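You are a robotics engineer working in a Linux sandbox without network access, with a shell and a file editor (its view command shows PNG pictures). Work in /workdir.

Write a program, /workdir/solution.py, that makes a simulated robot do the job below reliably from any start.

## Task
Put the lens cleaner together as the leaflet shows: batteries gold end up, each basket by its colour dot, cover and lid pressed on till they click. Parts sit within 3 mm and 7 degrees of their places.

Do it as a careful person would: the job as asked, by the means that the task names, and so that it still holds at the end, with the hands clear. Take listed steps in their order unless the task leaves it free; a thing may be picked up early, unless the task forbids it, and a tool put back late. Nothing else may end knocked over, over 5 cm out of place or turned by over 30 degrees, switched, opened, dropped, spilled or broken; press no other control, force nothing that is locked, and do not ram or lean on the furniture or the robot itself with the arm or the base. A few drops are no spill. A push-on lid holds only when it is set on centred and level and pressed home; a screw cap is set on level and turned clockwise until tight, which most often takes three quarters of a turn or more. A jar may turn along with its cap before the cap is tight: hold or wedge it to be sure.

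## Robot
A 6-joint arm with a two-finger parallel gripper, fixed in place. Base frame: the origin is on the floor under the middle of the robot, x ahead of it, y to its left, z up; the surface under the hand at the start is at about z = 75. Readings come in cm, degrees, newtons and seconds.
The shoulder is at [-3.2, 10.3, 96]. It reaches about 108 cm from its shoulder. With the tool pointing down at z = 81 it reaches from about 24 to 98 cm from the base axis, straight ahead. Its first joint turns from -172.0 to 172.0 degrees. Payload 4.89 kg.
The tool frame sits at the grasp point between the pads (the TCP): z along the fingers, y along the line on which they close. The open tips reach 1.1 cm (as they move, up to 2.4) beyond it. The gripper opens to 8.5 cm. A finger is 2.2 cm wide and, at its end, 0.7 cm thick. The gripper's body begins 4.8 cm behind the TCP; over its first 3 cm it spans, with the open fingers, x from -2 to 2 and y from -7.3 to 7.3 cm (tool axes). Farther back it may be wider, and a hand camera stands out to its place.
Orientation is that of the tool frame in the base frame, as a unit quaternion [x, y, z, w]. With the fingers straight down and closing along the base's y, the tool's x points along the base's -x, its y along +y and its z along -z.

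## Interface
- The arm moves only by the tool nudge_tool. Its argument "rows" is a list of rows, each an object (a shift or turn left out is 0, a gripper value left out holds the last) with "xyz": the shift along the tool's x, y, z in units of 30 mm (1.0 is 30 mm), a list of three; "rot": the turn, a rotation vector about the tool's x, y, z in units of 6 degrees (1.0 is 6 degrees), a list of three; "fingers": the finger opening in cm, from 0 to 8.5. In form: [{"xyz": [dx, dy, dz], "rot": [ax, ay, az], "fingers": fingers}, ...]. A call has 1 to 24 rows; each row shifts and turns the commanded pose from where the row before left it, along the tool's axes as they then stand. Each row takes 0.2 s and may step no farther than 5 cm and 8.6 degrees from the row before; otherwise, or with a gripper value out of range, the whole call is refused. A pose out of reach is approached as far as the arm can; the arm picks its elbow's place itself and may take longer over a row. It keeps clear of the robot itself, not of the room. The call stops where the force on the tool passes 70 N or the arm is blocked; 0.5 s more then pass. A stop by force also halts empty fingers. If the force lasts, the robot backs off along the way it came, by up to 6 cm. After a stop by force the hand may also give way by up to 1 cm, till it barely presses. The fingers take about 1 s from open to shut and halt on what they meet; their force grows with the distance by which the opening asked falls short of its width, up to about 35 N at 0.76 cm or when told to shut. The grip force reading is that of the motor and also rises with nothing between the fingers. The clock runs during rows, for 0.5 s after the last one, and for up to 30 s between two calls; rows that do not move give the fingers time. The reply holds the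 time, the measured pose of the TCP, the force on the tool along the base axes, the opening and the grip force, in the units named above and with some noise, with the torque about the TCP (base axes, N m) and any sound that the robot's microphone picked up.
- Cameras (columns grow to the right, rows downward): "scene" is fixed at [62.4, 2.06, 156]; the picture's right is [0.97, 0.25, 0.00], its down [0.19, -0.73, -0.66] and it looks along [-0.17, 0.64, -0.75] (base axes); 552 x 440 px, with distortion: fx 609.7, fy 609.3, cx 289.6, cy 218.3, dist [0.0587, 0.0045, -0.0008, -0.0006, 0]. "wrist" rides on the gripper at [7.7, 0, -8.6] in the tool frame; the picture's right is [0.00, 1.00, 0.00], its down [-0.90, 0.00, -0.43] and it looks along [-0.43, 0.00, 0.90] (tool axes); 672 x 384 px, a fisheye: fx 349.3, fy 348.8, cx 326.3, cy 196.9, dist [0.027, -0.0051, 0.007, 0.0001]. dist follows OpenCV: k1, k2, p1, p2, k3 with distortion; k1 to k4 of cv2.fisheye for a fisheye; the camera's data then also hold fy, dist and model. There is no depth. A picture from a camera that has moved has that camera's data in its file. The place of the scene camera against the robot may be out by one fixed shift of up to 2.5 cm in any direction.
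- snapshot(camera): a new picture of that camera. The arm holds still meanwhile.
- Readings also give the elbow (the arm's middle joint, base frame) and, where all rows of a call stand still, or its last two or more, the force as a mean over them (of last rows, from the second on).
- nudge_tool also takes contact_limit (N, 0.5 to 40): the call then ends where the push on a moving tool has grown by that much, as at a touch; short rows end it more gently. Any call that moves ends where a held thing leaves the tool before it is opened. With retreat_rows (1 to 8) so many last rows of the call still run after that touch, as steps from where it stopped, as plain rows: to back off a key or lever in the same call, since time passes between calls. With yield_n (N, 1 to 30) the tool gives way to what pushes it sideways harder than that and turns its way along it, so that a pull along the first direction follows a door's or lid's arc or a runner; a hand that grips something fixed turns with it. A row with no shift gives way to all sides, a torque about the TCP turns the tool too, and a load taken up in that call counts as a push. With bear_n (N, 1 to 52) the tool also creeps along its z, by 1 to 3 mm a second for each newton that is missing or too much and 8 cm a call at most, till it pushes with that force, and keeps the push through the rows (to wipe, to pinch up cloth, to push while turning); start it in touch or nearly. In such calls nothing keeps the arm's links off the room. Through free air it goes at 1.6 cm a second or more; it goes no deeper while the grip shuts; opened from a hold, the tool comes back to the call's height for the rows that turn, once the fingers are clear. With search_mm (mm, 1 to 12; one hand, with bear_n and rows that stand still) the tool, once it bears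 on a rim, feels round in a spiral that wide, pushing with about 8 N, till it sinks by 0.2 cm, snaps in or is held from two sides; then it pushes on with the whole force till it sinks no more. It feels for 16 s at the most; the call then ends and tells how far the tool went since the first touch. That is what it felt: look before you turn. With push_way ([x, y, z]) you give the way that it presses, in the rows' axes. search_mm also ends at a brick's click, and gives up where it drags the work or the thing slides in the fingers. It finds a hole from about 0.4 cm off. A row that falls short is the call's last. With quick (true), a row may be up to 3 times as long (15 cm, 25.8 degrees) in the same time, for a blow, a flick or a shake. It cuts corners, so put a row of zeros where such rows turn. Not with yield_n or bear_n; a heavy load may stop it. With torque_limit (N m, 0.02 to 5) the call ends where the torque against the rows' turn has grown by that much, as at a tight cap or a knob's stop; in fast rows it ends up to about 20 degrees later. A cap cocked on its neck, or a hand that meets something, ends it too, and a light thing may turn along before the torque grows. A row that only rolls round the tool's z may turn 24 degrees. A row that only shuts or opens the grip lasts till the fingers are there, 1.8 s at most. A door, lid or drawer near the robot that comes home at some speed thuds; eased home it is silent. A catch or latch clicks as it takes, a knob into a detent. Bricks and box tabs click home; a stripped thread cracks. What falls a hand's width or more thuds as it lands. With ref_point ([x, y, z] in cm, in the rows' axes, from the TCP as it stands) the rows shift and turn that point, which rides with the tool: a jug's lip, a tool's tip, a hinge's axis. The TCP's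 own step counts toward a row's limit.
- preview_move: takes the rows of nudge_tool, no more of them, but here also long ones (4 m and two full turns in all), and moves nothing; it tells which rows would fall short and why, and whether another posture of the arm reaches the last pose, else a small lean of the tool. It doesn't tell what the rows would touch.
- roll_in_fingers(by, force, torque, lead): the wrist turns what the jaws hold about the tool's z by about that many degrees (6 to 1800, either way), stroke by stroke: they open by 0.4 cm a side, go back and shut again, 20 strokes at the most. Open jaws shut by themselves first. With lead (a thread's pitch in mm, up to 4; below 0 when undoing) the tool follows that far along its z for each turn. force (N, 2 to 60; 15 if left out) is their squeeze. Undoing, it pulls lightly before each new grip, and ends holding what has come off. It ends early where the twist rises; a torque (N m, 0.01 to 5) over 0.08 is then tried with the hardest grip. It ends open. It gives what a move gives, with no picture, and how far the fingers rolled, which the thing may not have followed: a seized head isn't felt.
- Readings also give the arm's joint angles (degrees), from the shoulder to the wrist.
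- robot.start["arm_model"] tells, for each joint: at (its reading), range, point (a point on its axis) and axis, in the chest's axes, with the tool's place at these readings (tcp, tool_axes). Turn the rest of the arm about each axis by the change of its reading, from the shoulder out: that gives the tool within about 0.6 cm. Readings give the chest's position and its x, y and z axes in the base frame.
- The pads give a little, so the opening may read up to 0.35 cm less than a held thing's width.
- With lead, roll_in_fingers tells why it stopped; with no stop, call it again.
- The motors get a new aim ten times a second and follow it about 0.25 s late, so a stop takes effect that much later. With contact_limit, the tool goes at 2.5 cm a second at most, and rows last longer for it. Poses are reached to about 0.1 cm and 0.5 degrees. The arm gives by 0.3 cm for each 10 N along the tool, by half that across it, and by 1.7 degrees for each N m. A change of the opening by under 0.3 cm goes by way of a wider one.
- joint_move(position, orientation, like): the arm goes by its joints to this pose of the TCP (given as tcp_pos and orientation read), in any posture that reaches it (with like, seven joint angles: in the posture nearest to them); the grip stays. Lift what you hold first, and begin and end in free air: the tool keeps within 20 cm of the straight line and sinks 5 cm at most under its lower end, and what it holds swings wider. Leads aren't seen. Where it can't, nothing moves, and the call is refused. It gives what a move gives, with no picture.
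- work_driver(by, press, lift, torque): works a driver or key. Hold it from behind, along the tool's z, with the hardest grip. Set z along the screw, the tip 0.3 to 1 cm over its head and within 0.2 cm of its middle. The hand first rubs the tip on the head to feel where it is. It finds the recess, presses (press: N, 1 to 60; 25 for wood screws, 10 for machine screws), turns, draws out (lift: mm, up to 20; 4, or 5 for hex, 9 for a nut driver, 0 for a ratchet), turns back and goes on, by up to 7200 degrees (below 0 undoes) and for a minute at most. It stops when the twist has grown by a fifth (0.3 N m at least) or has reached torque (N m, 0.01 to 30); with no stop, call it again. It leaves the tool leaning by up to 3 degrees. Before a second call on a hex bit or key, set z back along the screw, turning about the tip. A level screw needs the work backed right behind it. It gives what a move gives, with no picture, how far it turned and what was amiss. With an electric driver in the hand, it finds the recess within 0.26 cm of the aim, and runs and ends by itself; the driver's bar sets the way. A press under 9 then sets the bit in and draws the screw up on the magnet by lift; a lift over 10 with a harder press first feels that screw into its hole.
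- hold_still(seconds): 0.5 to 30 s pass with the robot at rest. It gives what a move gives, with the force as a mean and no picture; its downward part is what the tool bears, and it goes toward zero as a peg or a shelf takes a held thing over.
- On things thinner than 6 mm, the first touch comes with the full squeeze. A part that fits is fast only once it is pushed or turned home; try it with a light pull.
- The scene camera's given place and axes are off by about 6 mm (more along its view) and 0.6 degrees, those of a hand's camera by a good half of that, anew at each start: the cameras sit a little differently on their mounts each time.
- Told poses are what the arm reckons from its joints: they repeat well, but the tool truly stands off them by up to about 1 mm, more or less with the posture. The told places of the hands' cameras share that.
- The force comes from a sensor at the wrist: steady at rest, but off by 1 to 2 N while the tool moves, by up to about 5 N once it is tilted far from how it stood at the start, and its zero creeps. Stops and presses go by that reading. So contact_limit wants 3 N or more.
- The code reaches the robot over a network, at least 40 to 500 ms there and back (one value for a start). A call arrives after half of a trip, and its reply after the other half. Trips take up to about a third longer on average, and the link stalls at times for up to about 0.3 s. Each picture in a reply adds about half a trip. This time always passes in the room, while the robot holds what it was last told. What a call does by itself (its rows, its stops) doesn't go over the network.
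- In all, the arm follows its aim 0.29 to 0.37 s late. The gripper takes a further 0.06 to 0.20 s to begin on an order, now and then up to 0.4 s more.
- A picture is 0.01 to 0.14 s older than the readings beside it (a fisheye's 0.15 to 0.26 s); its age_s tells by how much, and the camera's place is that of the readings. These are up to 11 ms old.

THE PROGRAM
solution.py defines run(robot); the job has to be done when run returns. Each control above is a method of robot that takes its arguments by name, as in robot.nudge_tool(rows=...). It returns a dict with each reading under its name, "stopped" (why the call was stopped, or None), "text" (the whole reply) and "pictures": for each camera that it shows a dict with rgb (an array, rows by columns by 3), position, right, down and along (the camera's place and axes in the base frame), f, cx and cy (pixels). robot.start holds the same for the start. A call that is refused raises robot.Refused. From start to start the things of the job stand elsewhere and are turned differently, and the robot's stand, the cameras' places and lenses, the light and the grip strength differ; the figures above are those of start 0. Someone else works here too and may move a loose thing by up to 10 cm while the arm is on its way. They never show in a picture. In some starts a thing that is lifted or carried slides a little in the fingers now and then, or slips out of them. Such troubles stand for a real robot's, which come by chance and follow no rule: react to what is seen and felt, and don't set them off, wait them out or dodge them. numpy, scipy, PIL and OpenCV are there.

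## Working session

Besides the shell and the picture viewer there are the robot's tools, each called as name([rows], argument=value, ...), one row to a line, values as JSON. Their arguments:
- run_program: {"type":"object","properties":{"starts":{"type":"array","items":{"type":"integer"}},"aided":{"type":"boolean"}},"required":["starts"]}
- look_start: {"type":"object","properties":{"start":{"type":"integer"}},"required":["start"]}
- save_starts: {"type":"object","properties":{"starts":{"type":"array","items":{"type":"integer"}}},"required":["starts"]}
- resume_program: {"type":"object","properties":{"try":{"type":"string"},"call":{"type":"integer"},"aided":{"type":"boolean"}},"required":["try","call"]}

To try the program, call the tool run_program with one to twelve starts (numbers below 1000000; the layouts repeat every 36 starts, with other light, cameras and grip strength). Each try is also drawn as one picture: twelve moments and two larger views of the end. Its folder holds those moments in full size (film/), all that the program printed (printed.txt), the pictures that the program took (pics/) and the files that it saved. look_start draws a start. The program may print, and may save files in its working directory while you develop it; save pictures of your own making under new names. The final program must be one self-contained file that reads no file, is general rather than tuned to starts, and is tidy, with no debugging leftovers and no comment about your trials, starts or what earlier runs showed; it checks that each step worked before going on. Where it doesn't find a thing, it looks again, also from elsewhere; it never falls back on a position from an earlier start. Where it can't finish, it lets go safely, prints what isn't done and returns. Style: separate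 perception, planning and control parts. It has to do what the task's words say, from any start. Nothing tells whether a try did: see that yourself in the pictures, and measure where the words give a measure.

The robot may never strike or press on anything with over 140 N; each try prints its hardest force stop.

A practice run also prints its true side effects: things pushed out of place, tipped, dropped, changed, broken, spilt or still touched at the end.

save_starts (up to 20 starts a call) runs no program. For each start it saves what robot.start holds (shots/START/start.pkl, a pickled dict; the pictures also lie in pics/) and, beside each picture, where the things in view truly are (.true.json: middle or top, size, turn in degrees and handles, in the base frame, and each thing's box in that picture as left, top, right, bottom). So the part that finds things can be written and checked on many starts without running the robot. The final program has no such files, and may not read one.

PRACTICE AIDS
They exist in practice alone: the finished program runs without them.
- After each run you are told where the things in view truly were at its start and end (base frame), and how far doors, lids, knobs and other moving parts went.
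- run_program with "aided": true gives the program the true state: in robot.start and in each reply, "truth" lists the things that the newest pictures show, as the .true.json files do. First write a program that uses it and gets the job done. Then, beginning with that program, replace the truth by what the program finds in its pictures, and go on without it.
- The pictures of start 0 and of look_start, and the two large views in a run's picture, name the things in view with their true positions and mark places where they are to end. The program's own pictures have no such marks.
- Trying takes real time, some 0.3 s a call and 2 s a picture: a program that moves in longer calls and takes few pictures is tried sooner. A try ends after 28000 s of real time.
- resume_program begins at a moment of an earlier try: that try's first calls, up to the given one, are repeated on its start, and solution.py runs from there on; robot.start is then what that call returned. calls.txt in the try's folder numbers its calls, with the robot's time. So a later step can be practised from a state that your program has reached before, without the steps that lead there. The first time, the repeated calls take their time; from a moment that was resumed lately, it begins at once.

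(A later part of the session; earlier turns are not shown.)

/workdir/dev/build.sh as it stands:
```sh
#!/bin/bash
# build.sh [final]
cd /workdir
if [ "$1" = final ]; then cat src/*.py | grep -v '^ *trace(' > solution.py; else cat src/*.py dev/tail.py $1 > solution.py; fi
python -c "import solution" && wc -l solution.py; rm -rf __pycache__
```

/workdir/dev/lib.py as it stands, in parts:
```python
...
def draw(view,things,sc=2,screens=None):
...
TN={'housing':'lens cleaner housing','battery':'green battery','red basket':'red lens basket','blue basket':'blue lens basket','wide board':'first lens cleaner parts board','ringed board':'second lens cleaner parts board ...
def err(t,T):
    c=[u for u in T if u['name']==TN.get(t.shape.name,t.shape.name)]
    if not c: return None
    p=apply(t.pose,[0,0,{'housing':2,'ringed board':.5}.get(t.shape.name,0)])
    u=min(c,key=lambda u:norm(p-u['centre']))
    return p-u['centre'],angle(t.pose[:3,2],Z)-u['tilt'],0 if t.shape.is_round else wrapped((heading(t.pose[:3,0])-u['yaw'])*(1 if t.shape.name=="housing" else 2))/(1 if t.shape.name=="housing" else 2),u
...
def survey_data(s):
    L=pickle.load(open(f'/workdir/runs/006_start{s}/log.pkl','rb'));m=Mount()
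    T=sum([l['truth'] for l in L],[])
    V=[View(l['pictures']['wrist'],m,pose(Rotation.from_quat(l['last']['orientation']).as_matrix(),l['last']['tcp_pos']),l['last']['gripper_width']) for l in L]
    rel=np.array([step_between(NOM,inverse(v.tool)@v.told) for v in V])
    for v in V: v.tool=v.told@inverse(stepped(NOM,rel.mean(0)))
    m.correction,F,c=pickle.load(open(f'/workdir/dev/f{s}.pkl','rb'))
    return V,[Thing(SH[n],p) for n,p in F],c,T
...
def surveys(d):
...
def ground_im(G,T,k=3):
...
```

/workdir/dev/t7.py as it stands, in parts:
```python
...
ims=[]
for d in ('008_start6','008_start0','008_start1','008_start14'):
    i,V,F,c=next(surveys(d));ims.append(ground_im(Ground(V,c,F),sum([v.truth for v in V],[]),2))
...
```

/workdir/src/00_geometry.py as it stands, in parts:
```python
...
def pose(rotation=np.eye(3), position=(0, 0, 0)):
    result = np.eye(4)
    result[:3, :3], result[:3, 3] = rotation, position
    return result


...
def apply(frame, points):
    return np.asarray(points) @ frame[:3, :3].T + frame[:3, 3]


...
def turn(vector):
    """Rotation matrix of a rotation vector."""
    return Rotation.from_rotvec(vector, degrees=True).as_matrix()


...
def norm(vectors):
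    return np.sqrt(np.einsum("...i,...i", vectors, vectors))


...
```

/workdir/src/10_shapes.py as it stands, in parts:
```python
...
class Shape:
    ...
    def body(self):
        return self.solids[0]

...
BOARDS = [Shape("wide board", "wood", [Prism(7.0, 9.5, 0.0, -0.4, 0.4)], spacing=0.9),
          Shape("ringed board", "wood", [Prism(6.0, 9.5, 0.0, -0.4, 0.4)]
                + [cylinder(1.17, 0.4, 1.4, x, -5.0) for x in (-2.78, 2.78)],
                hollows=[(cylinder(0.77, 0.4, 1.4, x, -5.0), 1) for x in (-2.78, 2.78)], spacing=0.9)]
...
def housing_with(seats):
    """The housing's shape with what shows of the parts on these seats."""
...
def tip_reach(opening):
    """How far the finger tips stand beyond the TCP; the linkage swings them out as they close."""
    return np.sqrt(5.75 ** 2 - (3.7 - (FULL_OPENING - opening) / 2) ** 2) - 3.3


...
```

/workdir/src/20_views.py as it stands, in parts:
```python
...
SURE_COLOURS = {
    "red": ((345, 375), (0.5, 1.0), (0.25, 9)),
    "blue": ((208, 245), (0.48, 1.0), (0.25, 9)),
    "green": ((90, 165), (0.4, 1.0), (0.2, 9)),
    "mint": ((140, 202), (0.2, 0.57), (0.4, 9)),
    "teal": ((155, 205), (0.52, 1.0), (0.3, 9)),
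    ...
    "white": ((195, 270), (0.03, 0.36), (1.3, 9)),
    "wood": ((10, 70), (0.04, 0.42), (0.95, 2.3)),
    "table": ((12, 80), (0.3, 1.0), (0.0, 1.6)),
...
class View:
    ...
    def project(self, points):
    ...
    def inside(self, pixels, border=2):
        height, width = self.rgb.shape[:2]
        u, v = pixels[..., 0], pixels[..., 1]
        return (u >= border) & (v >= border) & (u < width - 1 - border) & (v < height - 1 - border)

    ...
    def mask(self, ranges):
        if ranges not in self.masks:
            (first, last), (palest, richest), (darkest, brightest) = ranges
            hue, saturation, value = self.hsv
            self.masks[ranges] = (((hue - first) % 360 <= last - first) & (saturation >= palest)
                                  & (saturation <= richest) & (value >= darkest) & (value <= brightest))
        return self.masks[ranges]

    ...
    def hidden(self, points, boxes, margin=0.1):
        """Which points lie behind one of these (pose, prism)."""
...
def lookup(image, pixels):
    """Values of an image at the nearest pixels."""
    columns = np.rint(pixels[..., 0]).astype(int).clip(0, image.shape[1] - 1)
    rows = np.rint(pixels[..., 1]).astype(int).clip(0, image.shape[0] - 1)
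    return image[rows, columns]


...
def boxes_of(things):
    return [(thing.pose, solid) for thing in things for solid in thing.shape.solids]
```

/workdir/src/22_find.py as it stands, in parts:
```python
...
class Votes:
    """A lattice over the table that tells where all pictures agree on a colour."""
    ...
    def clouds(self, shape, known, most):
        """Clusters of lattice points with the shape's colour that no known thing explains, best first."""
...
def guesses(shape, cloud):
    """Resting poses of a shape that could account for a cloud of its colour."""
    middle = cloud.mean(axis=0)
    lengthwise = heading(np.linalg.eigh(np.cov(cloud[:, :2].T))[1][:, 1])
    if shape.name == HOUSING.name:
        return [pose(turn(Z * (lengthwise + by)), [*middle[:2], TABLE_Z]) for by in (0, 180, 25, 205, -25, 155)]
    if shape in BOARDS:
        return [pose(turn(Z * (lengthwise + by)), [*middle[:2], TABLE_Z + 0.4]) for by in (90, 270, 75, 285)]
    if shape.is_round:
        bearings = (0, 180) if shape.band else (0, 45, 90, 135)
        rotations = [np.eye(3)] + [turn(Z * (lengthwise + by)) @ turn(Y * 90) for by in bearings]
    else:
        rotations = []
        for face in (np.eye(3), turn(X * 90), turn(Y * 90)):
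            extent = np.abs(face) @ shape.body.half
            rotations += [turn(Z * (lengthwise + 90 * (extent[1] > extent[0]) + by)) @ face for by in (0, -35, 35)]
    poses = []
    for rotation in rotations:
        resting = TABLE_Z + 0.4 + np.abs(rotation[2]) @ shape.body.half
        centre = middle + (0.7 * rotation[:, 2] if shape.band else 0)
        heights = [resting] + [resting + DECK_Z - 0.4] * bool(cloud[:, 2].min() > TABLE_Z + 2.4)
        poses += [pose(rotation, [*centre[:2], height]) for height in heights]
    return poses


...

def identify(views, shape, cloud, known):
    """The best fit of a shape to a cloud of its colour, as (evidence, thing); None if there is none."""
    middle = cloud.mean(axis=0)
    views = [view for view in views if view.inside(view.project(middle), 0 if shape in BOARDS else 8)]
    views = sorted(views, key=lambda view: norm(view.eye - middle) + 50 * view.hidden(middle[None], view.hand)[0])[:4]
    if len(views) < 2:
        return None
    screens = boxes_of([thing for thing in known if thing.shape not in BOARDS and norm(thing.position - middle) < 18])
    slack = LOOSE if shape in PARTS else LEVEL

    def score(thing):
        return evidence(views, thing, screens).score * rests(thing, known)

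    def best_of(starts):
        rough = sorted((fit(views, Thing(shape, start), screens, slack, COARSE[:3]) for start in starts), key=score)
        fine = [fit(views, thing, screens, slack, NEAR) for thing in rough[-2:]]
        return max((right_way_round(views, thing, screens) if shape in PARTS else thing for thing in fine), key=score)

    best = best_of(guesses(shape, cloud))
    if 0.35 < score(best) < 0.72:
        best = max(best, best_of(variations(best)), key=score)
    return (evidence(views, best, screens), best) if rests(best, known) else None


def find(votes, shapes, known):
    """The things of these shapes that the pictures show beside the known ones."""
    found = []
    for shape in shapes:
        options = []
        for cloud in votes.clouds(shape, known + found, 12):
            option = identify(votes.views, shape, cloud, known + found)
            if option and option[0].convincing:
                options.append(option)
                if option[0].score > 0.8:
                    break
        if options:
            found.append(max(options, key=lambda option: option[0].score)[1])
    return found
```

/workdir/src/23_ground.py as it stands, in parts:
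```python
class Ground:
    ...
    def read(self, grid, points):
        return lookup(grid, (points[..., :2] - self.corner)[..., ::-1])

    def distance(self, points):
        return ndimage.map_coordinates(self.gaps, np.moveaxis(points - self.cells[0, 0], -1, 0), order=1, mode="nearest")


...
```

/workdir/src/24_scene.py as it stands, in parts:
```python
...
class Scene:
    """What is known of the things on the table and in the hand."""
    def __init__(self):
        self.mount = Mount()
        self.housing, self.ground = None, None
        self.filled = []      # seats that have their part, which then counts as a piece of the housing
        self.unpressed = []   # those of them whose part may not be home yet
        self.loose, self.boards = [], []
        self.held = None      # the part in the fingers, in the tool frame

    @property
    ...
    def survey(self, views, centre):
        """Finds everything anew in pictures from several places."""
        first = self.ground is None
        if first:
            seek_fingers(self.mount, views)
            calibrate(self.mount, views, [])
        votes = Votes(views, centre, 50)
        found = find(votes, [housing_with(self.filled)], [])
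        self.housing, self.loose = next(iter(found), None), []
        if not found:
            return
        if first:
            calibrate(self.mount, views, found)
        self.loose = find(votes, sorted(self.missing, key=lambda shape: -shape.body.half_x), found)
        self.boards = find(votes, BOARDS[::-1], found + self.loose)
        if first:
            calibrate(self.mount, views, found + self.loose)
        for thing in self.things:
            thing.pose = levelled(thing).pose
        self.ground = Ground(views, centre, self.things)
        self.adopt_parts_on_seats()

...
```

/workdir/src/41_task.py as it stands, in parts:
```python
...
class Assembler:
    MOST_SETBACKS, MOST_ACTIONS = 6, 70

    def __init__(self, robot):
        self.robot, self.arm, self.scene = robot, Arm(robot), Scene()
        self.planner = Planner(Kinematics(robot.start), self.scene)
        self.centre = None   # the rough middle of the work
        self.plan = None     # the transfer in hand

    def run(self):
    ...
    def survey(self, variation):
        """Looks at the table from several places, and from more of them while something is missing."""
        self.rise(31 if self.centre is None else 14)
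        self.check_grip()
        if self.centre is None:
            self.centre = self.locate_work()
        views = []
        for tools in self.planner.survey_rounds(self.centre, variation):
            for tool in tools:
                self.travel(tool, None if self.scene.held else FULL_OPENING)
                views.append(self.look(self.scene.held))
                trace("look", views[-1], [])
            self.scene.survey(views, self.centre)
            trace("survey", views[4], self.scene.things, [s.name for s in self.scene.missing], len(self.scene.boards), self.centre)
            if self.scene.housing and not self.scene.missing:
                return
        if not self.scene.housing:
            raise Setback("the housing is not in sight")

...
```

```bash
cd /workdir && cat dev/t6.py; cat > dev/t9.py <<'EOF'
exec(open('/workdir/dev/lib.py').read())
ims=[]
cases=[]
for i,W,T,c in surveys('008_start1'): cases.append((W,T,c,W[4].truth));
V,T,c,TT=survey_data(7);cases.append((V[:6],T,c,TT))
for W,T,c,TT in cases:
    known=[t for t in T if t.shape not in BOARDS]
    votes=Votes(W,c,50)
    print([t.shape.name for t in T])
    for sh in BOARDS[::-1]:
        for cloud in votes.clouds(sh,known,4):
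            o=identify(W,sh,cloud,known)
            print(sh.name,cloud.mean(0),len(cloud),o and (round(o[0].score,2),round(o[0].edges,2),round(o[0].colour,2),o[0].samples), o and err(o[1],TT) and err(o[1],TT)[:3])
    ims.append(draw(W[1],T,1))
cv2.imwrite('dev/a.png',np.vstack(ims))
EOF
python dev/t9.py
```

```text
from lib import *
NOM=pose(Rotation.from_euler('ZXY',[90.05,-25.5,.07],degrees=True).as_matrix(),[7.66,-.045,-8.59])
for f in sorted(glob.glob('runs/006*/log.pkl')):
    s=int(f.split('start')[1].split('/')[0])
    if len(sys.argv)>1 and str(s) not in sys.argv[1:]: continue
    L=pickle.load(open(f,'rb'));m=Mount();t0=time.time()
    T=sum([l['truth'] for l in L],[])
    V=[View(l['pictures']['wrist'],m,pose(Rotation.from_quat(l['last']['orientation']).as_matrix(),l['last']['tcp_pos']),l['last']['gripper_width']) for l in L]
    rel=np.array([step_between(NOM,inverse(v.tool)@v.told) for v in V])
    for v in V: v.tool=v.told@inverse(stepped(NOM,rel.mean(0)))
    c=work_centre(View(pickle.load(open(f'shots/{s}/start.pkl','rb'))['pictures']['scene']))
    seek_fingers(m,V);calibrate(m,V,[]);c0=step_between(np.eye(4),m.correction)
    vo=Votes(V,c,50);t1=time.time()
    F=find(vo,[HOUSING],[]);calibrate(m,V,F);c1=step_between(np.eye(4),m.correction)
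    F+=find(vo,[TANK,LID,*BASKETS.values(),BATTERY,BATTERY,COVER]+BOARDS,F);t2=time.time()
    calibrate(m,V,[t for t in F if t.shape not in BOARDS])
    print('==',s,c.round(),'cal',step_between(np.eye(4),m.correction).round(2),'t %.1f %.1f'%(t1-t0,t2-t1),len(F))
    o=[]
    for t in F:
        e=evidence(V,t,boxes_of([u for u in F if u is not t and u.shape not in BOARDS]));r=err(t,T)
        o.append('%s %.2f/%.2f'%(t.shape.colour[:3],e.edges,e.colour)+(' [%.2f z%.2f t%.0f y%.0f]'%(norm(r[0][:2]),r[0][2],r[1],r[2]) if r else ''))
    print('  ',' '.join(o))
    cv2.imwrite(f'dev/s{s}.png',draw(V[4],F))
    pickle.dump((m.correction,[(t.shape.name,t.pose) for t in F],c),open(f'dev/f{s}.pkl','wb'))
['housing', 'tank lid', 'rinsing tank', 'battery cover', 'red basket', 'blue basket', 'battery', 'battery', 'wide board']
ringed board [81.344 41.045 75.7  ] 640 (np.float64(0.43), np.float64(0.46), np.float64(0.78), 345) (array([-1.123, -1.412, -0.264]), np.float64(2.614268410349368), np.float64(-0.026488715556297393))
ringed board [59.89  65.493 75.7  ] 771 (np.float64(0.41), np.float64(0.42), np.float64(0.98), 378) (array([-23.072,  23.162,  -0.125]), np.float64(0.5851459297483609), np.float64(-1.4671531604656138))
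ringed board [74.133 78.158 75.7  ] 398 (np.float64(0.3), np.float64(0.31), np.float64(0.82), 402) (array([-7.682, 37.951, -0.458]), np.float64(0.524593500793006), np.float64(-86.07669064676605))
ringed board [86.75  65.747 75.7  ] 240 (np.float64(0.23), np.float64(0.32), np.float64(0.6), 339) (array([ 5.048, 23.728, -0.314]), np.float64(0.15831555921253793), np.float64(-38.64181404938398))
wide board [81.769 41.553 75.7  ] 685 (np.float64(0.6), np.float64(0.61), np.float64(0.89), 260) (array([ 23.225, -23.349,   0.045]), np.float64(1.7989460075340322), np.float64(0.9029153143860924))
wide board [59.894 65.507 75.7  ] 772 (np.float64(0.81), np.float64(0.83), np.float64(1.0), 187) (array([-0.002,  0.008, -0.231]), np.float64(0.4908417536221347), np.float64(-0.5915797140867198))
wide board [74.085 78.216 75.7  ] 415 (np.float64(0.28), np.float64(0.32), np.float64(0.75), 209) (array([15.241, 13.414, -0.361]), np.float64(0.19690423517762926), np.float64(70.77368133903994))
wide board [87.54  65.519 75.7  ] 255 (np.float64(0.23), np.float64(0.34), np.float64(0.56), 159) (array([24.721, -0.503,  0.36 ]), np.float64(0.26883079783422875), np.float64(-4.4712002937974376))
['wide board']
ringed board [82.663 42.519 75.7  ] 901 (np.float64(0.68), np.float64(0.69), np.float64(0.9), 487) (array([ 0.205, -0.087, -0.396]), np.float64(0.5378167472351038), np.float64(-0.07960569057411249))
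ringed board [59.872 65.606 75.7  ] 772 (np.float64(0.28), np.float64(0.29), np.float64(0.81), 521) (array([-22.65 ,  21.781,   0.407]), np.float64(1.2014230756712585), np.float64(-6.720517909071702))
ringed board [86.394 66.975 75.7  ] 403 (np.float64(0.27), np.float64(0.36), np.float64(0.61), 366) (array([ 4.168, 25.343,  0.035]), np.float64(0.41529226303482686), np.float64(-71.48381636898725))
ringed board [70.74  80.965 75.7  ] 410 (np.float64(0.44), np.float64(0.45), np.float64(0.99), 434) (array([-9.675, 40.04 ,  0.066]), np.float64(1.2692117398286225), np.float64(-88.99713775074252))
wide board [82.663 42.519 75.7  ] 901 (np.float64(0.61), np.float64(0.62), np.float64(0.94), 265) (array([ 23.216, -23.454,   0.054]), np.float64(1.4279393806593417), np.float64(0.8512211030466403))
wide board [59.89  65.622 75.7  ] 775 (np.float64(0.63), np.float64(0.65), np.float64(0.84), 314) (array([ 0.009, -0.032, -0.243]), np.float64(1.1602876811325704), np.float64(-0.6376541427015354))
wide board [86.401 67.09  75.7  ] 417 (np.float64(0.64), np.float64(0.65), np.float64(0.96), 203) (array([26.866,  5.143, -0.267]), np.float64(2.2990395412801616), np.float64(-88.78801427436929))
wide board [70.394 81.494 75.7  ] 422 (np.float64(0.26), np.float64(0.32), np.float64(0.67), 224) (array([10.612, 18.737, -0.19 ]), np.float64(0.3449049346863111), np.float64(70.79127142186204))
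['wide board']
ringed board [82.563 42.637 75.7  ] 896 (np.float64(0.72), np.float64(0.73), np.float64(0.99), 487) (array([ 0.025, -0.031, -0.236]), np.float64(0.6530510888083381), np.float64(0.1238571752336668))
ringed board [59.825 65.558 75.7  ] 759 (np.float64(0.39), np.float64(0.4), np.float64(0.83), 479) (array([-21.797,  21.758,  -0.135]), np.float64(1.016715814201097), np.float64(-1.630320374525354))
ringed board [73.714 78.666 75.7  ] 403 (np.float64(0.46), np.float64(0.46), np.float64(0.99), 349) (array([-8.975, 39.444,  0.023]), np.float64(0.531169059886828), np.float64(-89.58959889586009))
ringed board [88.56  66.289 75.7  ] 387 (np.float64(0.25), np.float64(0.31), np.float64(0.64), 414) (array([ 4.795, 23.536,  0.729]), np.float64(0.5798699390789847), np.float64(-46.767998130091854))
wide board [82.542 42.671 75.7  ] 899 (np.float64(0.65), np.float64(0.66), np.float64(0.85), 293) (array([ 21.703, -21.753,  -0.214]), np.float64(0.8095546926839182), np.float64(0.9245497185893896))
wide board [59.829 65.572 75.7  ] 760 (np.float64(0.64), np.float64(0.67), np.float64(0.83), 297) (array([ 0.008,  0.025, -0.24 ]), np.float64(0.5361786414592371), np.float64(-0.46781287162787066))
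wide board [73.714 78.719 75.7  ] 424 (np.float64(0.22), np.float64(0.29), np.float64(0.64), 234) (array([12.815, 14.042,  0.25 ]), np.float64(0.13188574598639538), np.float64(-64.20158838977096))
wide board [88.971 66.17  75.7  ] 385 (np.float64(0.48), np.float64(0.49), np.float64(0.95), 232) (array([30.275,  5.119,  0.164]), np.float64(0.35716256030434174), np.float64(0.8207465983856537))
['housing', 'tank lid', 'rinsing tank', 'red basket', 'blue basket', 'ringed board', 'wide board']
ringed board [82.642 42.564 75.7  ] 883 (np.float64(0.74), np.float64(0.74), np.float64(0.9), 491) (array([ 0.065, -0.038, -0.299]), np.float64(0.4211215385239084), np.float64(0.04038252606056858))
ringed board [59.869 65.438 75.7  ] 761 (np.float64(0.43), np.float64(0.44), np.float64(1.0), 408) (array([-23.066,  23.142,  -0.089]), np.float64(0.7381734829235761), np.float64(-1.251327428304478))
ringed board [74.322 78.701 75.7  ] 482 (np.float64(0.5), np.float64(0.51), np.float64(0.99), 300) (array([-7.336, 38.01 , -0.028]), np.float64(0.24315330359950388), np.float64(-89.54101391401633))
ringed board [85.441 64.322 75.7  ] 169 (np.float64(0.15), np.float64(0.28), np.float64(0.39), 304) (array([ 1.428, 21.019,  0.313]), np.float64(0.23816530270080855), np.float64(-67.10804309156867))
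wide board [82.642 42.564 75.7  ] 883 (np.float64(0.58), np.float64(0.65), np.float64(0.74), 270) (array([ 21.706, -21.75 ,  -0.277]), np.float64(0.6166428983958729), np.float64(0.8387863582832153))
wide board [59.873 65.452 75.7  ] 762 (np.float64(0.82), np.float64(0.84), np.float64(0.96), 219) (array([-0.004, -0.011, -0.204]), np.float64(0.6252467549073051), np.float64(-0.39266070178132395))
wide board [74.408 78.63  75.7  ] 498 (np.float64(0.33), np.float64(0.37), np.float64(0.75), 246) (array([15.554, 15.432, -0.384]), np.float64(0.263171975394729), np.float64(-81.37061688366893))
wide board [85.749 63.878 75.7  ] 159 (np.float64(0.14), np.float64(0.26), np.float64(0.39), 197) (array([24.646, -0.542,  0.241]), np.float64(0.46014286858270126), np.float64(-71.36155684890396))
['housing', 'rinsing tank', 'tank lid', 'red basket', 'blue basket', 'battery', 'battery', 'battery cover', 'ringed board']
ringed board [71.883 49.446 75.7  ] 342 (np.float64(0.68), np.float64(0.73), np.float64(0.79), 398) (array([ 0.205,  0.063, -0.089]), np.float64(0.35157708214347483), np.float64(-0.12859350082496235))
ringed board [47.401 71.412 75.7  ] 197 (np.float64(0.16), np.float64(0.2), np.float64(0.66), 383) (array([-24.327,  21.568,   0.245]), np.float64(0.20199501094940028), np.float64(-76.23669528683652))
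ringed board [ 51.853 117.778  75.7  ] 28 (np.float64(0.43), np.float64(0.45), np.float64(0.95), 73) (array([-18.937,  71.964,  -0.103]), np.float64(0.11737533348014398), np.float64(9.133996488858315))
ringed board [83.351 80.687 75.7  ] 57 (np.float64(0.31), np.float64(0.31), np.float64(0.93), 246) (array([10.944, 30.594,  0.262]), np.float64(0.5120582763149069), np.float64(-78.45391700111784))
wide board [71.883 49.446 75.7  ] 342 (np.float64(0.56), np.float64(0.61), np.float64(0.8), 189) (array([ 23.767, -26.973,  -0.13 ]), np.float64(2.2491734328312067), np.float64(13.52470894229782))
wide board [47.401 71.412 75.7  ] 197 (np.float64(0.21), np.float64(0.28), np.float64(0.65), 219) (array([-1.706, -3.737,  0.007]), np.float64(0.1840309406000284), np.float64(-58.45471470960524))
wide board [ 51.853 117.778  75.7  ] 28 (np.float64(0.48), np.float64(0.51), np.float64(0.94), 79) (array([ 6.095, 43.87 ,  0.177]), np.float64(0.047097121718948226), np.float64(12.92332054726046))
wide board [83.063 80.608 75.7  ] 60 (np.float64(0.55), np.float64(0.57), np.float64(0.93), 155) (array([30.945,  3.537,  0.519]), np.float64(0.28656659566545417), np.float64(86.35035380821984))
```

View /workdir/dev/a.png

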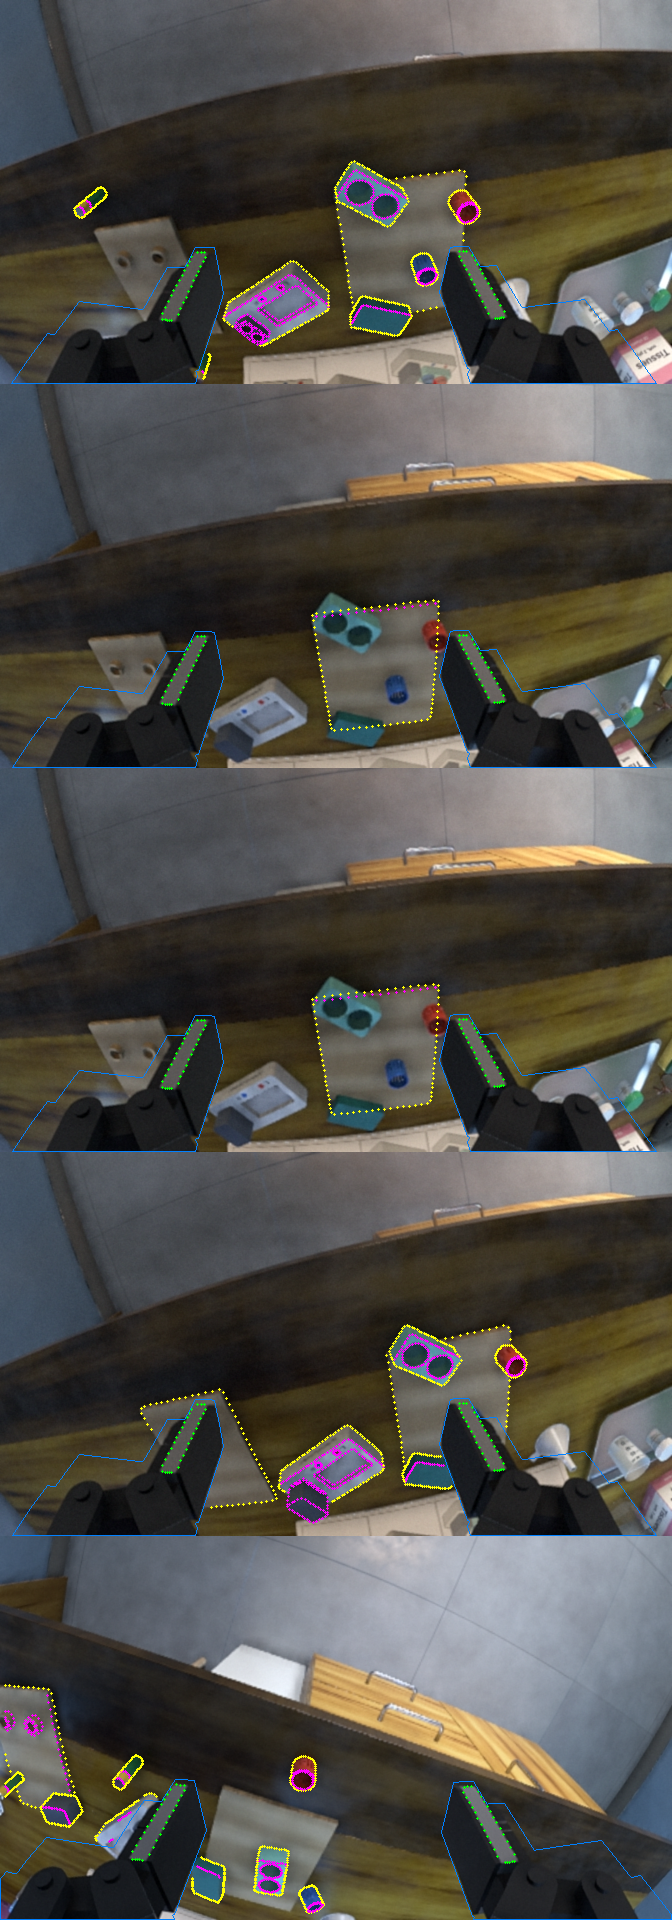

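```bash
cd /workdir && cat > dev/t9.py <<'EOF'
exec(open('/workdir/dev/lib.py').read())
for s in (1,4,6,7,10,13,14,20,23,29,33,35):
    V,T,c,TT=survey_data(s)
    out=[]
    for n in ('wide board','ringed board'):
        u=[u for u in TT if u['name']==TN[n]][0]
        P=pose(turn(Z*u['yaw']),[*u['centre'][:2],75.8]);g=np.array([[x,y,0] for x in np.arange(-5,5.1,1) for y in np.arange(-8.5,8.6,1)]);p=apply(P,g)
        H=[]
        for v in V[:6]:
            px=v.project(p);ok=v.inside(px)&~v.hidden(p,v.hand+boxes_of([t for t in T if t.shape not in BOARDS]),.5)
            H.append(np.column_stack([lookup(ch,px) for ch in v.hsv]+[lookup(v.mask(SURE_COLOURS['wood']),px)])[ok])
        H=np.vstack(H);out.append('h%s s%s v%s in %.2f'%(*[np.percentile(H[:,k],[5,50,95]).round(2 if k else 0) for k in range(3)],H[:,3].mean()))
    print(s,*out)
EOF
python dev/t9.py
```

```text
1 h[37. 42. 51.] s[0.08 0.13 0.17] v[1.07 1.45 1.82] in 0.98 h[31. 37. 43.] s[0.11 0.15 0.21] v[0.96 1.25 1.48] in 0.95
4 h[45. 54. 72.] s[0.06 0.1  0.15] v[1.28 1.54 1.79] in 0.92 h[38. 46. 67.] s[0.09 0.14 0.2 ] v[1.15 1.42 1.61] in 0.95
6 h[38. 42. 48.] s[0.13 0.17 0.22] v[1.43 1.74 2.03] in 1.00 h[33. 37. 41.] s[0.15 0.19 0.24] v[0.93 1.52 1.85] in 0.94
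7 h[ 53.  77. 142.] s[0.03 0.05 0.09] v[0.91 1.26 1.94] in 0.35 h[ 39.  52. 111.] s[0.02 0.05 0.12] v[0.84 1.21 1.5 ] in 0.55
10 h[32. 36. 41.] s[0.13 0.18 0.22] v[1.11 1.57 1.91] in 1.00 h[28. 31. 35.] s[0.16 0.2  0.26] v[0.86 1.22 1.52] in 0.90
13 h[43. 48. 53.] s[0.11 0.15 0.19] v[1.1  1.45 1.7 ] in 0.98 h[38. 41. 44.] s[0.14 0.18 0.25] v[1.16 1.38 1.55] in 0.98
14 h[37. 39. 43.] s[0.1  0.14 0.19] v[1.26 1.53 1.9 ] in 1.00 h[33. 37. 40.] s[0.13 0.17 0.24] v[1.   1.35 1.62] in 0.96
20 h[47. 55. 75.] s[0.05 0.09 0.14] v[1.06 1.51 1.83] in 0.87 h[36. 41. 48.] s[0.08 0.13 0.19] v[0.99 1.32 1.53] in 0.96
23 h[33. 35. 37.] s[0.14 0.18 0.21] v[1.32 1.61 1.87] in 1.00 h[30. 33. 35.] s[0.16 0.21 0.28] v[1.02 1.35 1.64] in 0.95
29 h[38. 41. 46.] s[0.12 0.16 0.2 ] v[1.14 1.51 1.73] in 0.99 h[33. 36. 40.] s[0.14 0.19 0.24] v[0.98 1.3  1.53] in 0.95
33 h[35. 37. 39.] s[0.17 0.21 0.26] v[1.3  1.56 1.79] in 1.00 h[31. 34. 37.] s[0.19 0.24 0.3 ] v[1.09 1.43 1.6 ] in 0.97
35 h[41. 44. 49.] s[0.13 0.17 0.22] v[1.21 1.55 1.85] in 1.00 h[37. 40. 44.] s[0.17 0.21 0.26] v[1.12 1.38 1.62] in 0.98
```

```bash
cd /workdir && cat > dev/t9.py <<'EOF'
exec(open('/workdir/dev/lib.py').read())
def lr(c): return np.log([c[0]/c[1],c[2]/c[1]]).round(3)
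for s in (1,4,6,7,10,13,14,20,23,29,33,35):
    V,T,c,TT=survey_data(s)
    u=[u for u in TT if u['name']==TN['wide board']][0]
    P=pose(turn(Z*u['yaw']),[*u['centre'][:2],75.8]);g=np.array([[x,y,0] for x in np.arange(-5,5.1,1) for y in np.arange(-8.5,8.6,1)]);p=apply(P,g)
    h=apply(T[0].pose,[[x,y,2.8] for x in np.arange(-5,2,.5) for y in (2.5,2.9)]+[[1.8,y,2.8] for y in np.arange(-3,3,.5)])
    B=[];H=[];S=[]
    for v in V[:6]:
        px=v.project(p);ok=v.inside(px)&~v.hidden(p,v.hand+boxes_of([t for t in T if t.shape not in BOARDS]),.5);B.append(lookup(v.rgb,px)[ok])
        px=v.project(h);ok=v.inside(px)&~v.hidden(h,v.hand,.5);H.append(lookup(v.rgb,px)[ok])
        q=np.array([(1.1,sd*(v.opening/2+.41),tip_reach(v.opening)+z) for sd in (-1,1) for z in np.linspace(-3.3,-.7,30)])
        S.append(lookup(v.rgb,v.project(apply(v.tool,q))))
    sv=np.std([lr(x.mean(0)) for x in S],0)
    B,H,S=[np.vstack(x).mean(0) for x in (B,H,S)]
    print(s,'strip',lr(S),sv.round(3),S.mean().round(2),'board',lr(B),lr(B)-lr(S),'housing',lr(H),lr(H)-lr(S))
EOF
python dev/t9.py; ls shots | wc -l
```

```text
1 strip [ 0.041 -0.029] [0.005 0.005] 0.36 board [ 0.037 -0.095] [-0.004 -0.066] housing [-0.103  0.149] [-0.144  0.178]
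4 strip [-0.009 -0.042] [0.007 0.006] 0.56 board [ 0.011 -0.097] [ 0.02  -0.055] housing [-0.123  0.144] [-0.114  0.186]
6 strip [ 0.043 -0.05 ] [0.012 0.01 ] 0.29 board [ 0.051 -0.136] [ 0.008 -0.086] housing [-0.086  0.108] [-0.129  0.158]
7 strip [-0.013  0.057] [0.008 0.009] 0.39 board [-0.014 -0.05 ] [-0.001 -0.107] housing [-0.145  0.203] [-0.132  0.146]
10 strip [ 0.094 -0.071] [0.008 0.004] 0.46 board [ 0.073 -0.118] [-0.021 -0.047] housing [-0.049  0.123] [-0.143  0.194]
13 strip [ 0.029 -0.091] [0.005 0.005] 0.67 board [ 0.031 -0.128] [ 0.002 -0.037] housing [-0.083  0.062] [-0.112  0.153]
14 strip [ 0.055 -0.042] [0.007 0.009] 0.48 board [ 0.049 -0.102] [-0.006 -0.06 ] housing [-0.077  0.113] [-0.132  0.155]
20 strip [ 0.061 -0.065] [0.003 0.003] 0.49 board [ 0.006 -0.086] [-0.055 -0.021] housing [-0.114  0.144] [-0.175  0.209]
23 strip [ 0.031 -0.005] [0.004 0.001] 0.63 board [ 0.076 -0.117] [ 0.045 -0.112] housing [-0.049  0.094] [-0.08   0.099]
29 strip [ 0.042 -0.025] [0.008 0.004] 0.46 board [ 0.051 -0.119] [ 0.009 -0.094] housing [-0.063  0.079] [-0.105  0.104]
33 strip [ 0.067 -0.065] [0.005 0.003] 0.48 board [ 0.085 -0.154] [ 0.018 -0.089] housing [-0.043  0.079] [-0.11   0.144]
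35 strip [ 0.047 -0.101] [0.007 0.009] 0.45 board [ 0.045 -0.14 ] [-0.002 -0.039] housing [-0.085  0.101] [-0.132  0.202]
36
```

```bash
cd /workdir && python - <<'EOF'
import re
p='src/20_views.py';s=open(p).read()
s=s.replace('"wood": ((10, 70), (0.04, 0.42), (0.95, 2.3)),','"wood": ((10, 170), (0.01, 0.42), (0.9, 2.3)),')
open(p,'w').write(s)
p='src/22_find.py';s=open(p).read()
s=s.replace('''def identify(views, shape, cloud, known):
    """The best fit of a shape to a cloud of its colour, as (evidence, thing); None if there is none."""
    middle = cloud.mean(axis=0)
''','''def identify(views, shape, poses, known):
    """The best fit of a shape from these first guesses, as (evidence, thing); None if there is none."""
    middle = poses[0][:3, 3]
''')
s=s.replace("best = best_of(guesses(shape, cloud))","best = best_of(poses)")
s=s[:s.index("def find(votes")]+'''def find(votes, shapes, known, last_seen=()):
    """The things of these shapes that the pictures show beside the known ones."""
    found = []
    for shape in shapes:
        options = []
        former = [[thing.pose] for thing in last_seen if thing.shape.name == shape.name]
        for poses in itertools.chain(former, (guesses(shape, cloud) for cloud in votes.clouds(shape, known + found, 12))):
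            option = identify(votes.views, shape, poses, known + found)
            if option and option[0].convincing and not any(overlap(option[1], other) for other in found):
                options.append(option)
                if option[0].score > 0.8:
                    break
        if options:
            found.append(max(options, key=lambda option: option[0].score)[1])
    return found


def overlap(first, second):
    """Whether two finds are one thing, found twice."""
    return first.shape.colour == second.shape.colour and first.distance(second.position) < 0.3


'''
s=s.replace('''for by in (90, 270, 75, 285)]''','''for by in (90, 270, 65, 295, 115, 245)]''')
open(p,'w').write(s)
p='src/24_scene.py';s=open(p).read()
s=s.replace('''        votes = Votes(views, centre, 50)
        found = find(votes, [housing_with(self.filled)], [])
''','''        votes, self.last_seen = Votes(views, centre, 50), self.things if self.housing else self.last_seen
        found = find(votes, [housing_with(self.filled)], [], self.last_seen)
''')
s=s.replace("key=lambda shape: -shape.body.half_x), found)","key=lambda shape: -shape.body.half_x), found, self.last_seen)")
s=s.replace("self.boards = find(votes, BOARDS[::-1], found + self.loose)","self.boards = find(votes, BOARDS[::-1], found + self.loose, self.last_seen)")
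s=s.replace('''        self.loose, self.boards = [], []
''','''        self.loose, self.boards = [], []
        self.last_seen = []   # the things as they stood before the latest survey
''')
open(p,'w').write(s)
p='src/41_task.py';s=open(p).read()
s=s.replace("if self.scene.housing and not self.scene.missing:","if self.scene.housing and not self.scene.missing and len(self.scene.boards) == len(BOARDS):")
open(p,'w').write(s)
EOF
cat > dev/t10.py <<'EOF'
exec(open('/workdir/dev/lib.py').read())
ims=[]
def rep(tag,sc,TT,t0):
    o=[]
    for t in sc.things:
        r=err(t,TT)
        if r and (norm(r[0][:2])>(.4 if t.shape in BOARDS else .15) or abs(r[1])>5 or abs(r[2])>3): o.append('%s[%.2f z%.2f t%.0f y%.0f]'%(t.shape.name,norm(r[0][:2]),r[0][2],r[1],r[2]))
    print(tag,'t%.0f'%(time.time()-t0),'H' if sc.housing else 'NOHOUSING','missing',[s.name for s in sc.missing],len(sc.boards),*o,flush=True)
    if sc.ground: ims.append(ground_im(sc.ground,TT,2))
for s in (1,4,6,7,10,13,14,20,23,29,33,35):
    V,T,c,TT=survey_data(s);sc=Scene();t0=time.time()
    for v in V: v.mount=sc.mount
    sc.survey(V[:6],c);rep(s,sc,TT,t0)
for d in ('008_start0','008_start1','008_start6','008_start14'):
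    i,W,T,c=next(surveys(d));sc=Scene();t0=time.time()
    for v in W: v.mount=sc.mount
    sc.survey(W,c);rep(d,sc,sum([w.truth for w in W],[]),t0)
while len(ims)%4: ims.append(ims[0]*0)
cv2.imwrite('dev/a.png',np.vstack([np.hstack(ims[i:i+4]) for i in range(0,len(ims),4)]))
EOF
python dev/t10.py
```

```text
1 t6 H missing [] 2 battery[0.16 z-0.15 t0 y0]
4 t6 H missing [] 2
6 t6 H missing [] 2 housing[0.18 z-0.07 t0 y-0] tank lid[0.23 z0.04 t0 y0] battery cover[0.18 z-0.04 t0 y-0] red basket[0.16 z0.06 t0 y0] blue basket[0.18 z0.02 t0 y0] battery[0.19 z0.04 t3 y0]
7 t6 H missing [] 2 tank lid[0.16 z-0.00 t0 y0] battery cover[0.21 z-0.09 t0 y-0] red basket[0.15 z0.04 t0 y0] battery[0.15 z0.02 t0 y0]
10 t7 H missing [] 2
13 t10 H missing [] 2 housing[0.24 z-0.07 t0 y-0] tank lid[0.26 z-0.04 t0 y-1] rinsing tank[0.22 z-0.12 t0 y-0] battery cover[0.30 z-0.08 t-0 y0] red basket[0.28 z-0.01 t0 y0] blue basket[0.30 z-0.04 t0 y0] battery[0.21 z-0.01 t0 y0] battery[0.16 z-0.06 t0 y0]
14 t6 H missing [] 2
20 t7 H missing [] 2 rinsing tank[0.18 z-0.08 t1 y-0] battery[0.25 z-0.05 t0 y0] battery[0.17 z0.04 t0 y0]
23 t8 H missing [] 2
29 t11 H missing [] 2
33 t9 H missing [] 2
35 t6 H missing [] 2
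008_start0 t7 H missing [] 2
008_start1 t8 H missing [] 2
008_start6 t6 H missing [] 2 housing[0.18 z-0.07 t0 y-0] tank lid[0.23 z0.02 t0 y0] rinsing tank[0.16 z-0.15 t0 y1] battery cover[0.19 z-0.05 t0 y-0] red basket[0.19 z0.08 t0 y0] blue basket[0.19 z0.01 t0 y0] battery[0.22 z-0.03 t-1 y0]
008_start14 t4 H missing [] 2
```

View /workdir/dev/a.png

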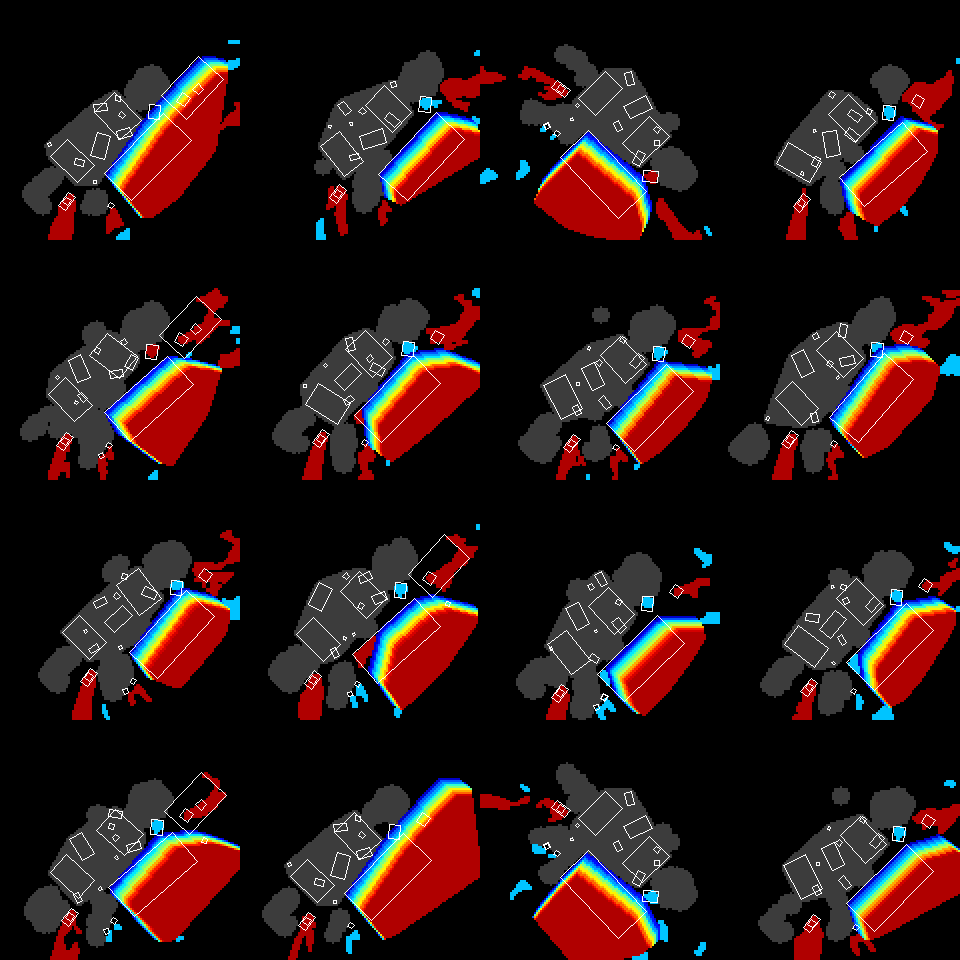

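```bash
cd /workdir && sed -i 's/sheet = convex_hull(ndimage.binary_dilation(patch, disc(9)) \& covered)/sheet = convex_hull(ndimage.binary_dilation(patch, np.ones((3, 3)), 8, covered))/' src/23_ground.py && sed -i 's/MOST_SETBACKS, MOST_ACTIONS = 6, 70/MOST_SETBACKS, MOST_ACTIONS = 4, 70/' src/41_task.py && dev/build.sh
```

```text
1845 solution.py
```

run_program(starts=[6,14,4,10], aided=true)

```text
start 6: the program ran to its end; ended at 582 s after 231 calls; force stops 0; side effects: none; picture: runs/009_start6/film.png
truly, at the start (base frame, cm): lens cleaner housing middle [59.3, -11.3, 77.0], turned -64.0 degrees; green battery middle [58.6, -41.5, 75.7], turned 46.0 degrees; green battery middle [65.3, -44.4, 77.5], turned 14.0 degrees; rinsing tank middle [45.1, -15.6, 76.2], turned 14.0 degrees; red lens basket middle [77.1, -1.8, 77.2], turned -90.0 degrees; blue lens basket middle [70.5, -1.9, 77.2], turned -40.0 degrees; battery cover middle [68.8, -21.3, 76.6], turned -62.0 degrees; tank lid middle [84.8, -10.8, 76.6], turned 151.0 degrees; pump head middle [50.5, -49.6, 99.8], slid to -0.0 (shut 0.0, open 1.3); screw pump middle [50.3, -49.8, 86.5], turned -128.0 degrees; lens solution bottle middle [50.3, -49.8, 85.6], turned -128.0 degrees; second lens cleaner parts board middle [52.4, -30.2, 75.9], turned -135.0 degrees; blue flip lid middle [68.7, -56.8, 83.7], turned to -0.0 degrees (shut 0.0, open 150.0); bottle cap middle [68.7, -56.8, 82.4], turned -160.0 degrees; blue flip lid middle [72.4, -51.8, 83.7], turned to -0.0 degrees (shut 0.0, open 150.0); bottle cap middle [72.5, -51.9, 82.4], turned -125.0 degrees
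truly, at the end (base frame, cm): lens cleaner housing middle [59.3, -11.3, 77.0], turned -64.0 degrees; rinsing tank middle [58.4, -9.3, 78.2], turned -64.0 degrees; battery cover middle [60.9, -14.7, 79.4], turned -64.0 degrees; tank lid middle [58.4, -9.3, 79.7], turned 116.0 degrees; first lens cleaner parts board middle [75.5, -7.2, 75.4], turned -135.0 degrees; second lens cleaner parts board middle [52.4, -30.2, 75.9], turned -135.0 degrees; funnel middle [94.0, -5.0, 78.1], turned -95.0 degrees; lens cleaner leaflet middle [92.9, -28.6, 88.3], turned -136.0 degrees; pump head middle [50.5, -49.6, 99.8], slid to -0.0 (shut 0.0, open 1.3); screw pump middle [50.3, -49.8, 86.5], turned -128.0 degrees; lens solution bottle middle [50.3, -49.8, 85.6], turned -128.0 degrees
truly, parts that move: pump head slides from 0 (shut) to 13 (open) mm: -0 at the start, -0 to -0 on the way, -0 at the end; blue flip lid turns from 0 (shut) to 150 (open) degrees: -0 at the start, -0 to -0 on the way, -0 at the end; blue flip lid turns from 0 (shut) to 150 (open) degrees: -0 at the start, -0 to -0 on the way, -0 at the end; blue flip lid turns from 0 (shut) to 150 (open) degrees: -0 at the start, -0 to -0 on the way, -0 at the end; pink flip lid turns from 0 (shut) to 150 (open) degrees: -0 at the start, -0 to -0 on the way, -0 at the end
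Setback: the battery slipped out of the fingers.
Setback: the battery slipped out of the fingers.
Setback: the arm was stopped on its way.
The lens cleaner is put together.

start 14: the program ran to its end; ended at 386 s after 223 calls; force stops 0; side effects: lc right on the floor; picture: runs/009_start14/film.png
truly, at the start (base frame, cm): lens cleaner housing middle [65.7, 54.2, 77.0], turned 25.0 degrees; green battery middle [69.6, 46.4, 77.5], turned -83.0 degrees; green battery middle [51.8, 51.9, 77.5], turned -23.0 degrees; rinsing tank middle [78.9, 60.0, 76.2], turned -141.0 degrees; red lens basket middle [47.6, 68.9, 77.2], turned 148.0 degrees; blue lens basket middle [58.8, 57.1, 76.2], turned 46.0 degrees; battery cover middle [82.7, 45.9, 77.4], turned -61.0 degrees; tank lid middle [58.0, 76.1, 76.6], turned 138.0 degrees
truly, at the end (base frame, cm): lens cleaner housing middle [65.7, 54.3, 77.0], turned 26.0 degrees; rinsing tank middle [63.8, 53.3, 78.2], turned -155.0 degrees; red lens basket middle [62.5, 52.7, 78.8], turned 121.0 degrees; battery cover middle [69.1, 55.9, 79.4], turned 26.0 degrees; tank lid middle [58.0, 76.1, 76.6], turned 138.0 degrees; first lens cleaner parts board middle [57.4, 69.1, 75.4], turned -47.0 degrees; funnel middle [54.5, 86.9, 78.1], turned -5.0 degrees; lens cleaner leaflet middle [81.4, 82.5, 88.3], turned -45.0 degrees; second lens cleaner parts board middle [76.1, 39.1, 75.9], turned -63.0 degrees
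truly, parts that move: pump head slides from 0 (shut) to 13 (open) mm: -0 at the start, -0 to -0 on the way, -0 at the end; blue flip lid turns from 0 (shut) to 150 (open) degrees: -0 at the start, -0 to -0 on the way, -0 at the end; blue flip lid turns from 0 (shut) to 150 (open) degrees: -0 at the start, -0 to -0 on the way, -0 at the end; blue flip lid turns from 0 (shut) to 150 (open) degrees: -0 at the start, -0 to -0 on the way, -0 at the end; top desk drawer slides from 0 (shut) to 390 (open) mm: 0 at the start, 0 to 0 on the way, 0 at the end; pink flip lid turns from 0 (shut) to 150 (open) degrees: -0 at the start, -0 to -0 on the way, -0 at the end
Setback: the blue basket is not where it was.
Setback: the blue basket is not in sight.
Setback: the blue basket is not in sight.
Setback: the blue basket is not in sight.
Setback: the blue basket is not in sight.
Not done: blue basket, tank lid.

start 4: the program ran to its end; ended at 318 s after 163 calls; force stops 0; side effects: none; picture: runs/009_start4/film.png
truly, at the start (base frame, cm): lens cleaner housing middle [64.8, 53.7, 77.0], turned -72.0 degrees; green battery middle [58.5, 32.0, 77.5], turned -11.0 degrees; green battery middle [57.2, 42.8, 77.5], turned 10.0 degrees; rinsing tank middle [49.3, 39.4, 76.2], turned -139.0 degrees; red lens basket middle [37.5, 64.0, 76.4], turned -82.0 degrees; blue lens basket middle [50.9, 48.4, 76.2], turned -132.0 degrees; battery cover middle [73.7, 44.3, 77.4], turned 15.0 degrees; tank lid middle [55.2, 63.3, 76.6], turned -130.0 degrees; second lens cleaner parts board middle [72.2, 38.1, 75.9], turned -52.0 degrees; pump head middle [92.0, 36.3, 99.8], slid to -0.0 (shut 0.0, open 1.3); screw pump middle [92.2, 36.2, 86.5], turned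 -38.0 degrees
truly, at the end (base frame, cm): lens cleaner housing middle [64.7, 53.7, 77.0], turned -73.0 degrees; rinsing tank middle [64.1, 55.8, 78.2], turned -73.0 degrees; battery cover middle [65.8, 50.1, 79.4], turned 107.0 degrees; tank lid middle [64.1, 55.8, 79.7], turned -72.0 degrees; first lens cleaner parts board middle [49.6, 61.4, 75.4], turned -45.0 degrees; lens cleaner leaflet middle [73.5, 78.0, 88.3], turned -43.0 degrees; second lens cleaner parts board middle [72.2, 38.1, 75.9], turned -52.0 degrees; blue flip lid middle [94.3, 58.3, 83.7], turned to -0.0 degrees (shut 0.0, open 150.0); bottle cap middle [94.3, 58.3, 82.4], turned -35.0 degrees; screw pump middle [92.2, 36.2, 86.5], turned -38.0 degrees; blue-capped travel bottle middle [94.3, 58.3, 79.0], turned -35.0 degrees; funnel middle [47.4, 79.8, 78.1], turned -5.0 degrees; lens solution bottle middle [92.2, 36.2, 85.6], turned -38.0 degrees; blue flip lid middle [99.3, 54.6, 83.7], turned to -0.0 degrees (shut 0.0, open 150.0); bottle cap middle [99.3, 54.6, 82.4], turned -70.0 degrees; blue-capped travel bottle middle [99.3, 54.6, 79.0], turned -70.0 degrees
truly, parts that move: pump head slides from 0 (shut) to 13 (open) mm: -0 at the start, -0 to -0 on the way, -0 at the end; blue flip lid turns from 0 (shut) to 150 (open) degrees: -0 at the start, -0 to -0 on the way, -0 at the end; blue flip lid turns from 0 (shut) to 150 (open) degrees: -0 at the start, -0 to -0 on the way, -0 at the end; blue flip lid turns from 0 (shut) to 150 (open) degrees: -0 at the start, -0 to -0 on the way, -0 at the end; pink flip lid turns from 0 (shut) to 150 (open) degrees: -0 at the start, -0 to -0 on the way, -0 at the end
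Setback: the red basket slipped out of the fingers.
The lens cleaner is put together.

start 10: the program ran to its end; ended at 303 s after 129 calls; force stops 0; side effects: none; picture: runs/009_start10/film.png
truly, at the start (base frame, cm): lens cleaner housing middle [45.3, 54.0, 77.0], turned -158.0 degrees; green battery middle [62.3, 52.5, 78.3], turned -122.0 degrees; green battery middle [49.6, 43.0, 75.7], turned 137.0 degrees; rinsing tank middle [47.9, 72.6, 77.0], turned 97.0 degrees; red lens basket middle [31.9, 76.4, 76.4], turned -53.0 degrees; blue lens basket middle [36.3, 63.3, 77.2], turned -115.0 degrees; battery cover middle [59.6, 55.6, 77.4], turned 132.0 degrees; tank lid middle [42.1, 80.3, 76.6], turned -28.0 degrees
truly, at the end (base frame, cm): lens cleaner housing middle [45.3, 54.0, 77.0], turned -158.0 degrees; rinsing tank middle [47.3, 54.8, 78.2], turned 22.0 degrees; battery cover middle [41.8, 52.5, 79.4], turned -158.0 degrees; tank lid middle [47.3, 54.8, 79.7], turned -158.0 degrees; second lens cleaner parts board middle [60.8, 49.6, 75.9], turned -46.0 degrees; first lens cleaner parts board middle [38.9, 71.2, 75.4], turned -38.0 degrees; pump head middle [81.4, 46.9, 99.8], slid to -0.0 (shut 0.0, open 1.3); screw pump middle [81.6, 46.8, 86.5], turned -38.0 degrees; lens solution bottle middle [81.6, 46.8, 85.6], turned -38.0 degrees; lens cleaner leaflet middle [60.2, 89.0, 88.3], turned -48.0 degrees; funnel middle [36.8, 90.4, 78.1], turned -5.0 degrees; blue-capped travel bottle middle [83.7, 68.9, 79.0], turned -35.0 degrees
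truly, parts that move: pump head slides from 0 (shut) to 13 (open) mm: -0 at the start, -0 to -0 on the way, -0 at the end; pink flip lid turns from 0 (shut) to 150 (open) degrees: -0 at the start, -0 to -0 on the way, -0 at the end; blue flip lid turns from 0 (shut) to 150 (open) degrees: -0 at the start, -0 to -0 on the way, -0 at the end; blue flip lid turns from 0 (shut) to 150 (open) degrees: -0 at the start, -0 to -0 on the way, -0 at the end; blue flip lid turns from 0 (shut) to 150 (open) degrees: -0 at the start, -0 to -0 on the way, -0 at the end; top desk drawer slides from 0 (shut) to 390 (open) mm: 0 at the start, 0 to 0 on the way, 0 at the end
The lens cleaner is put together.
```

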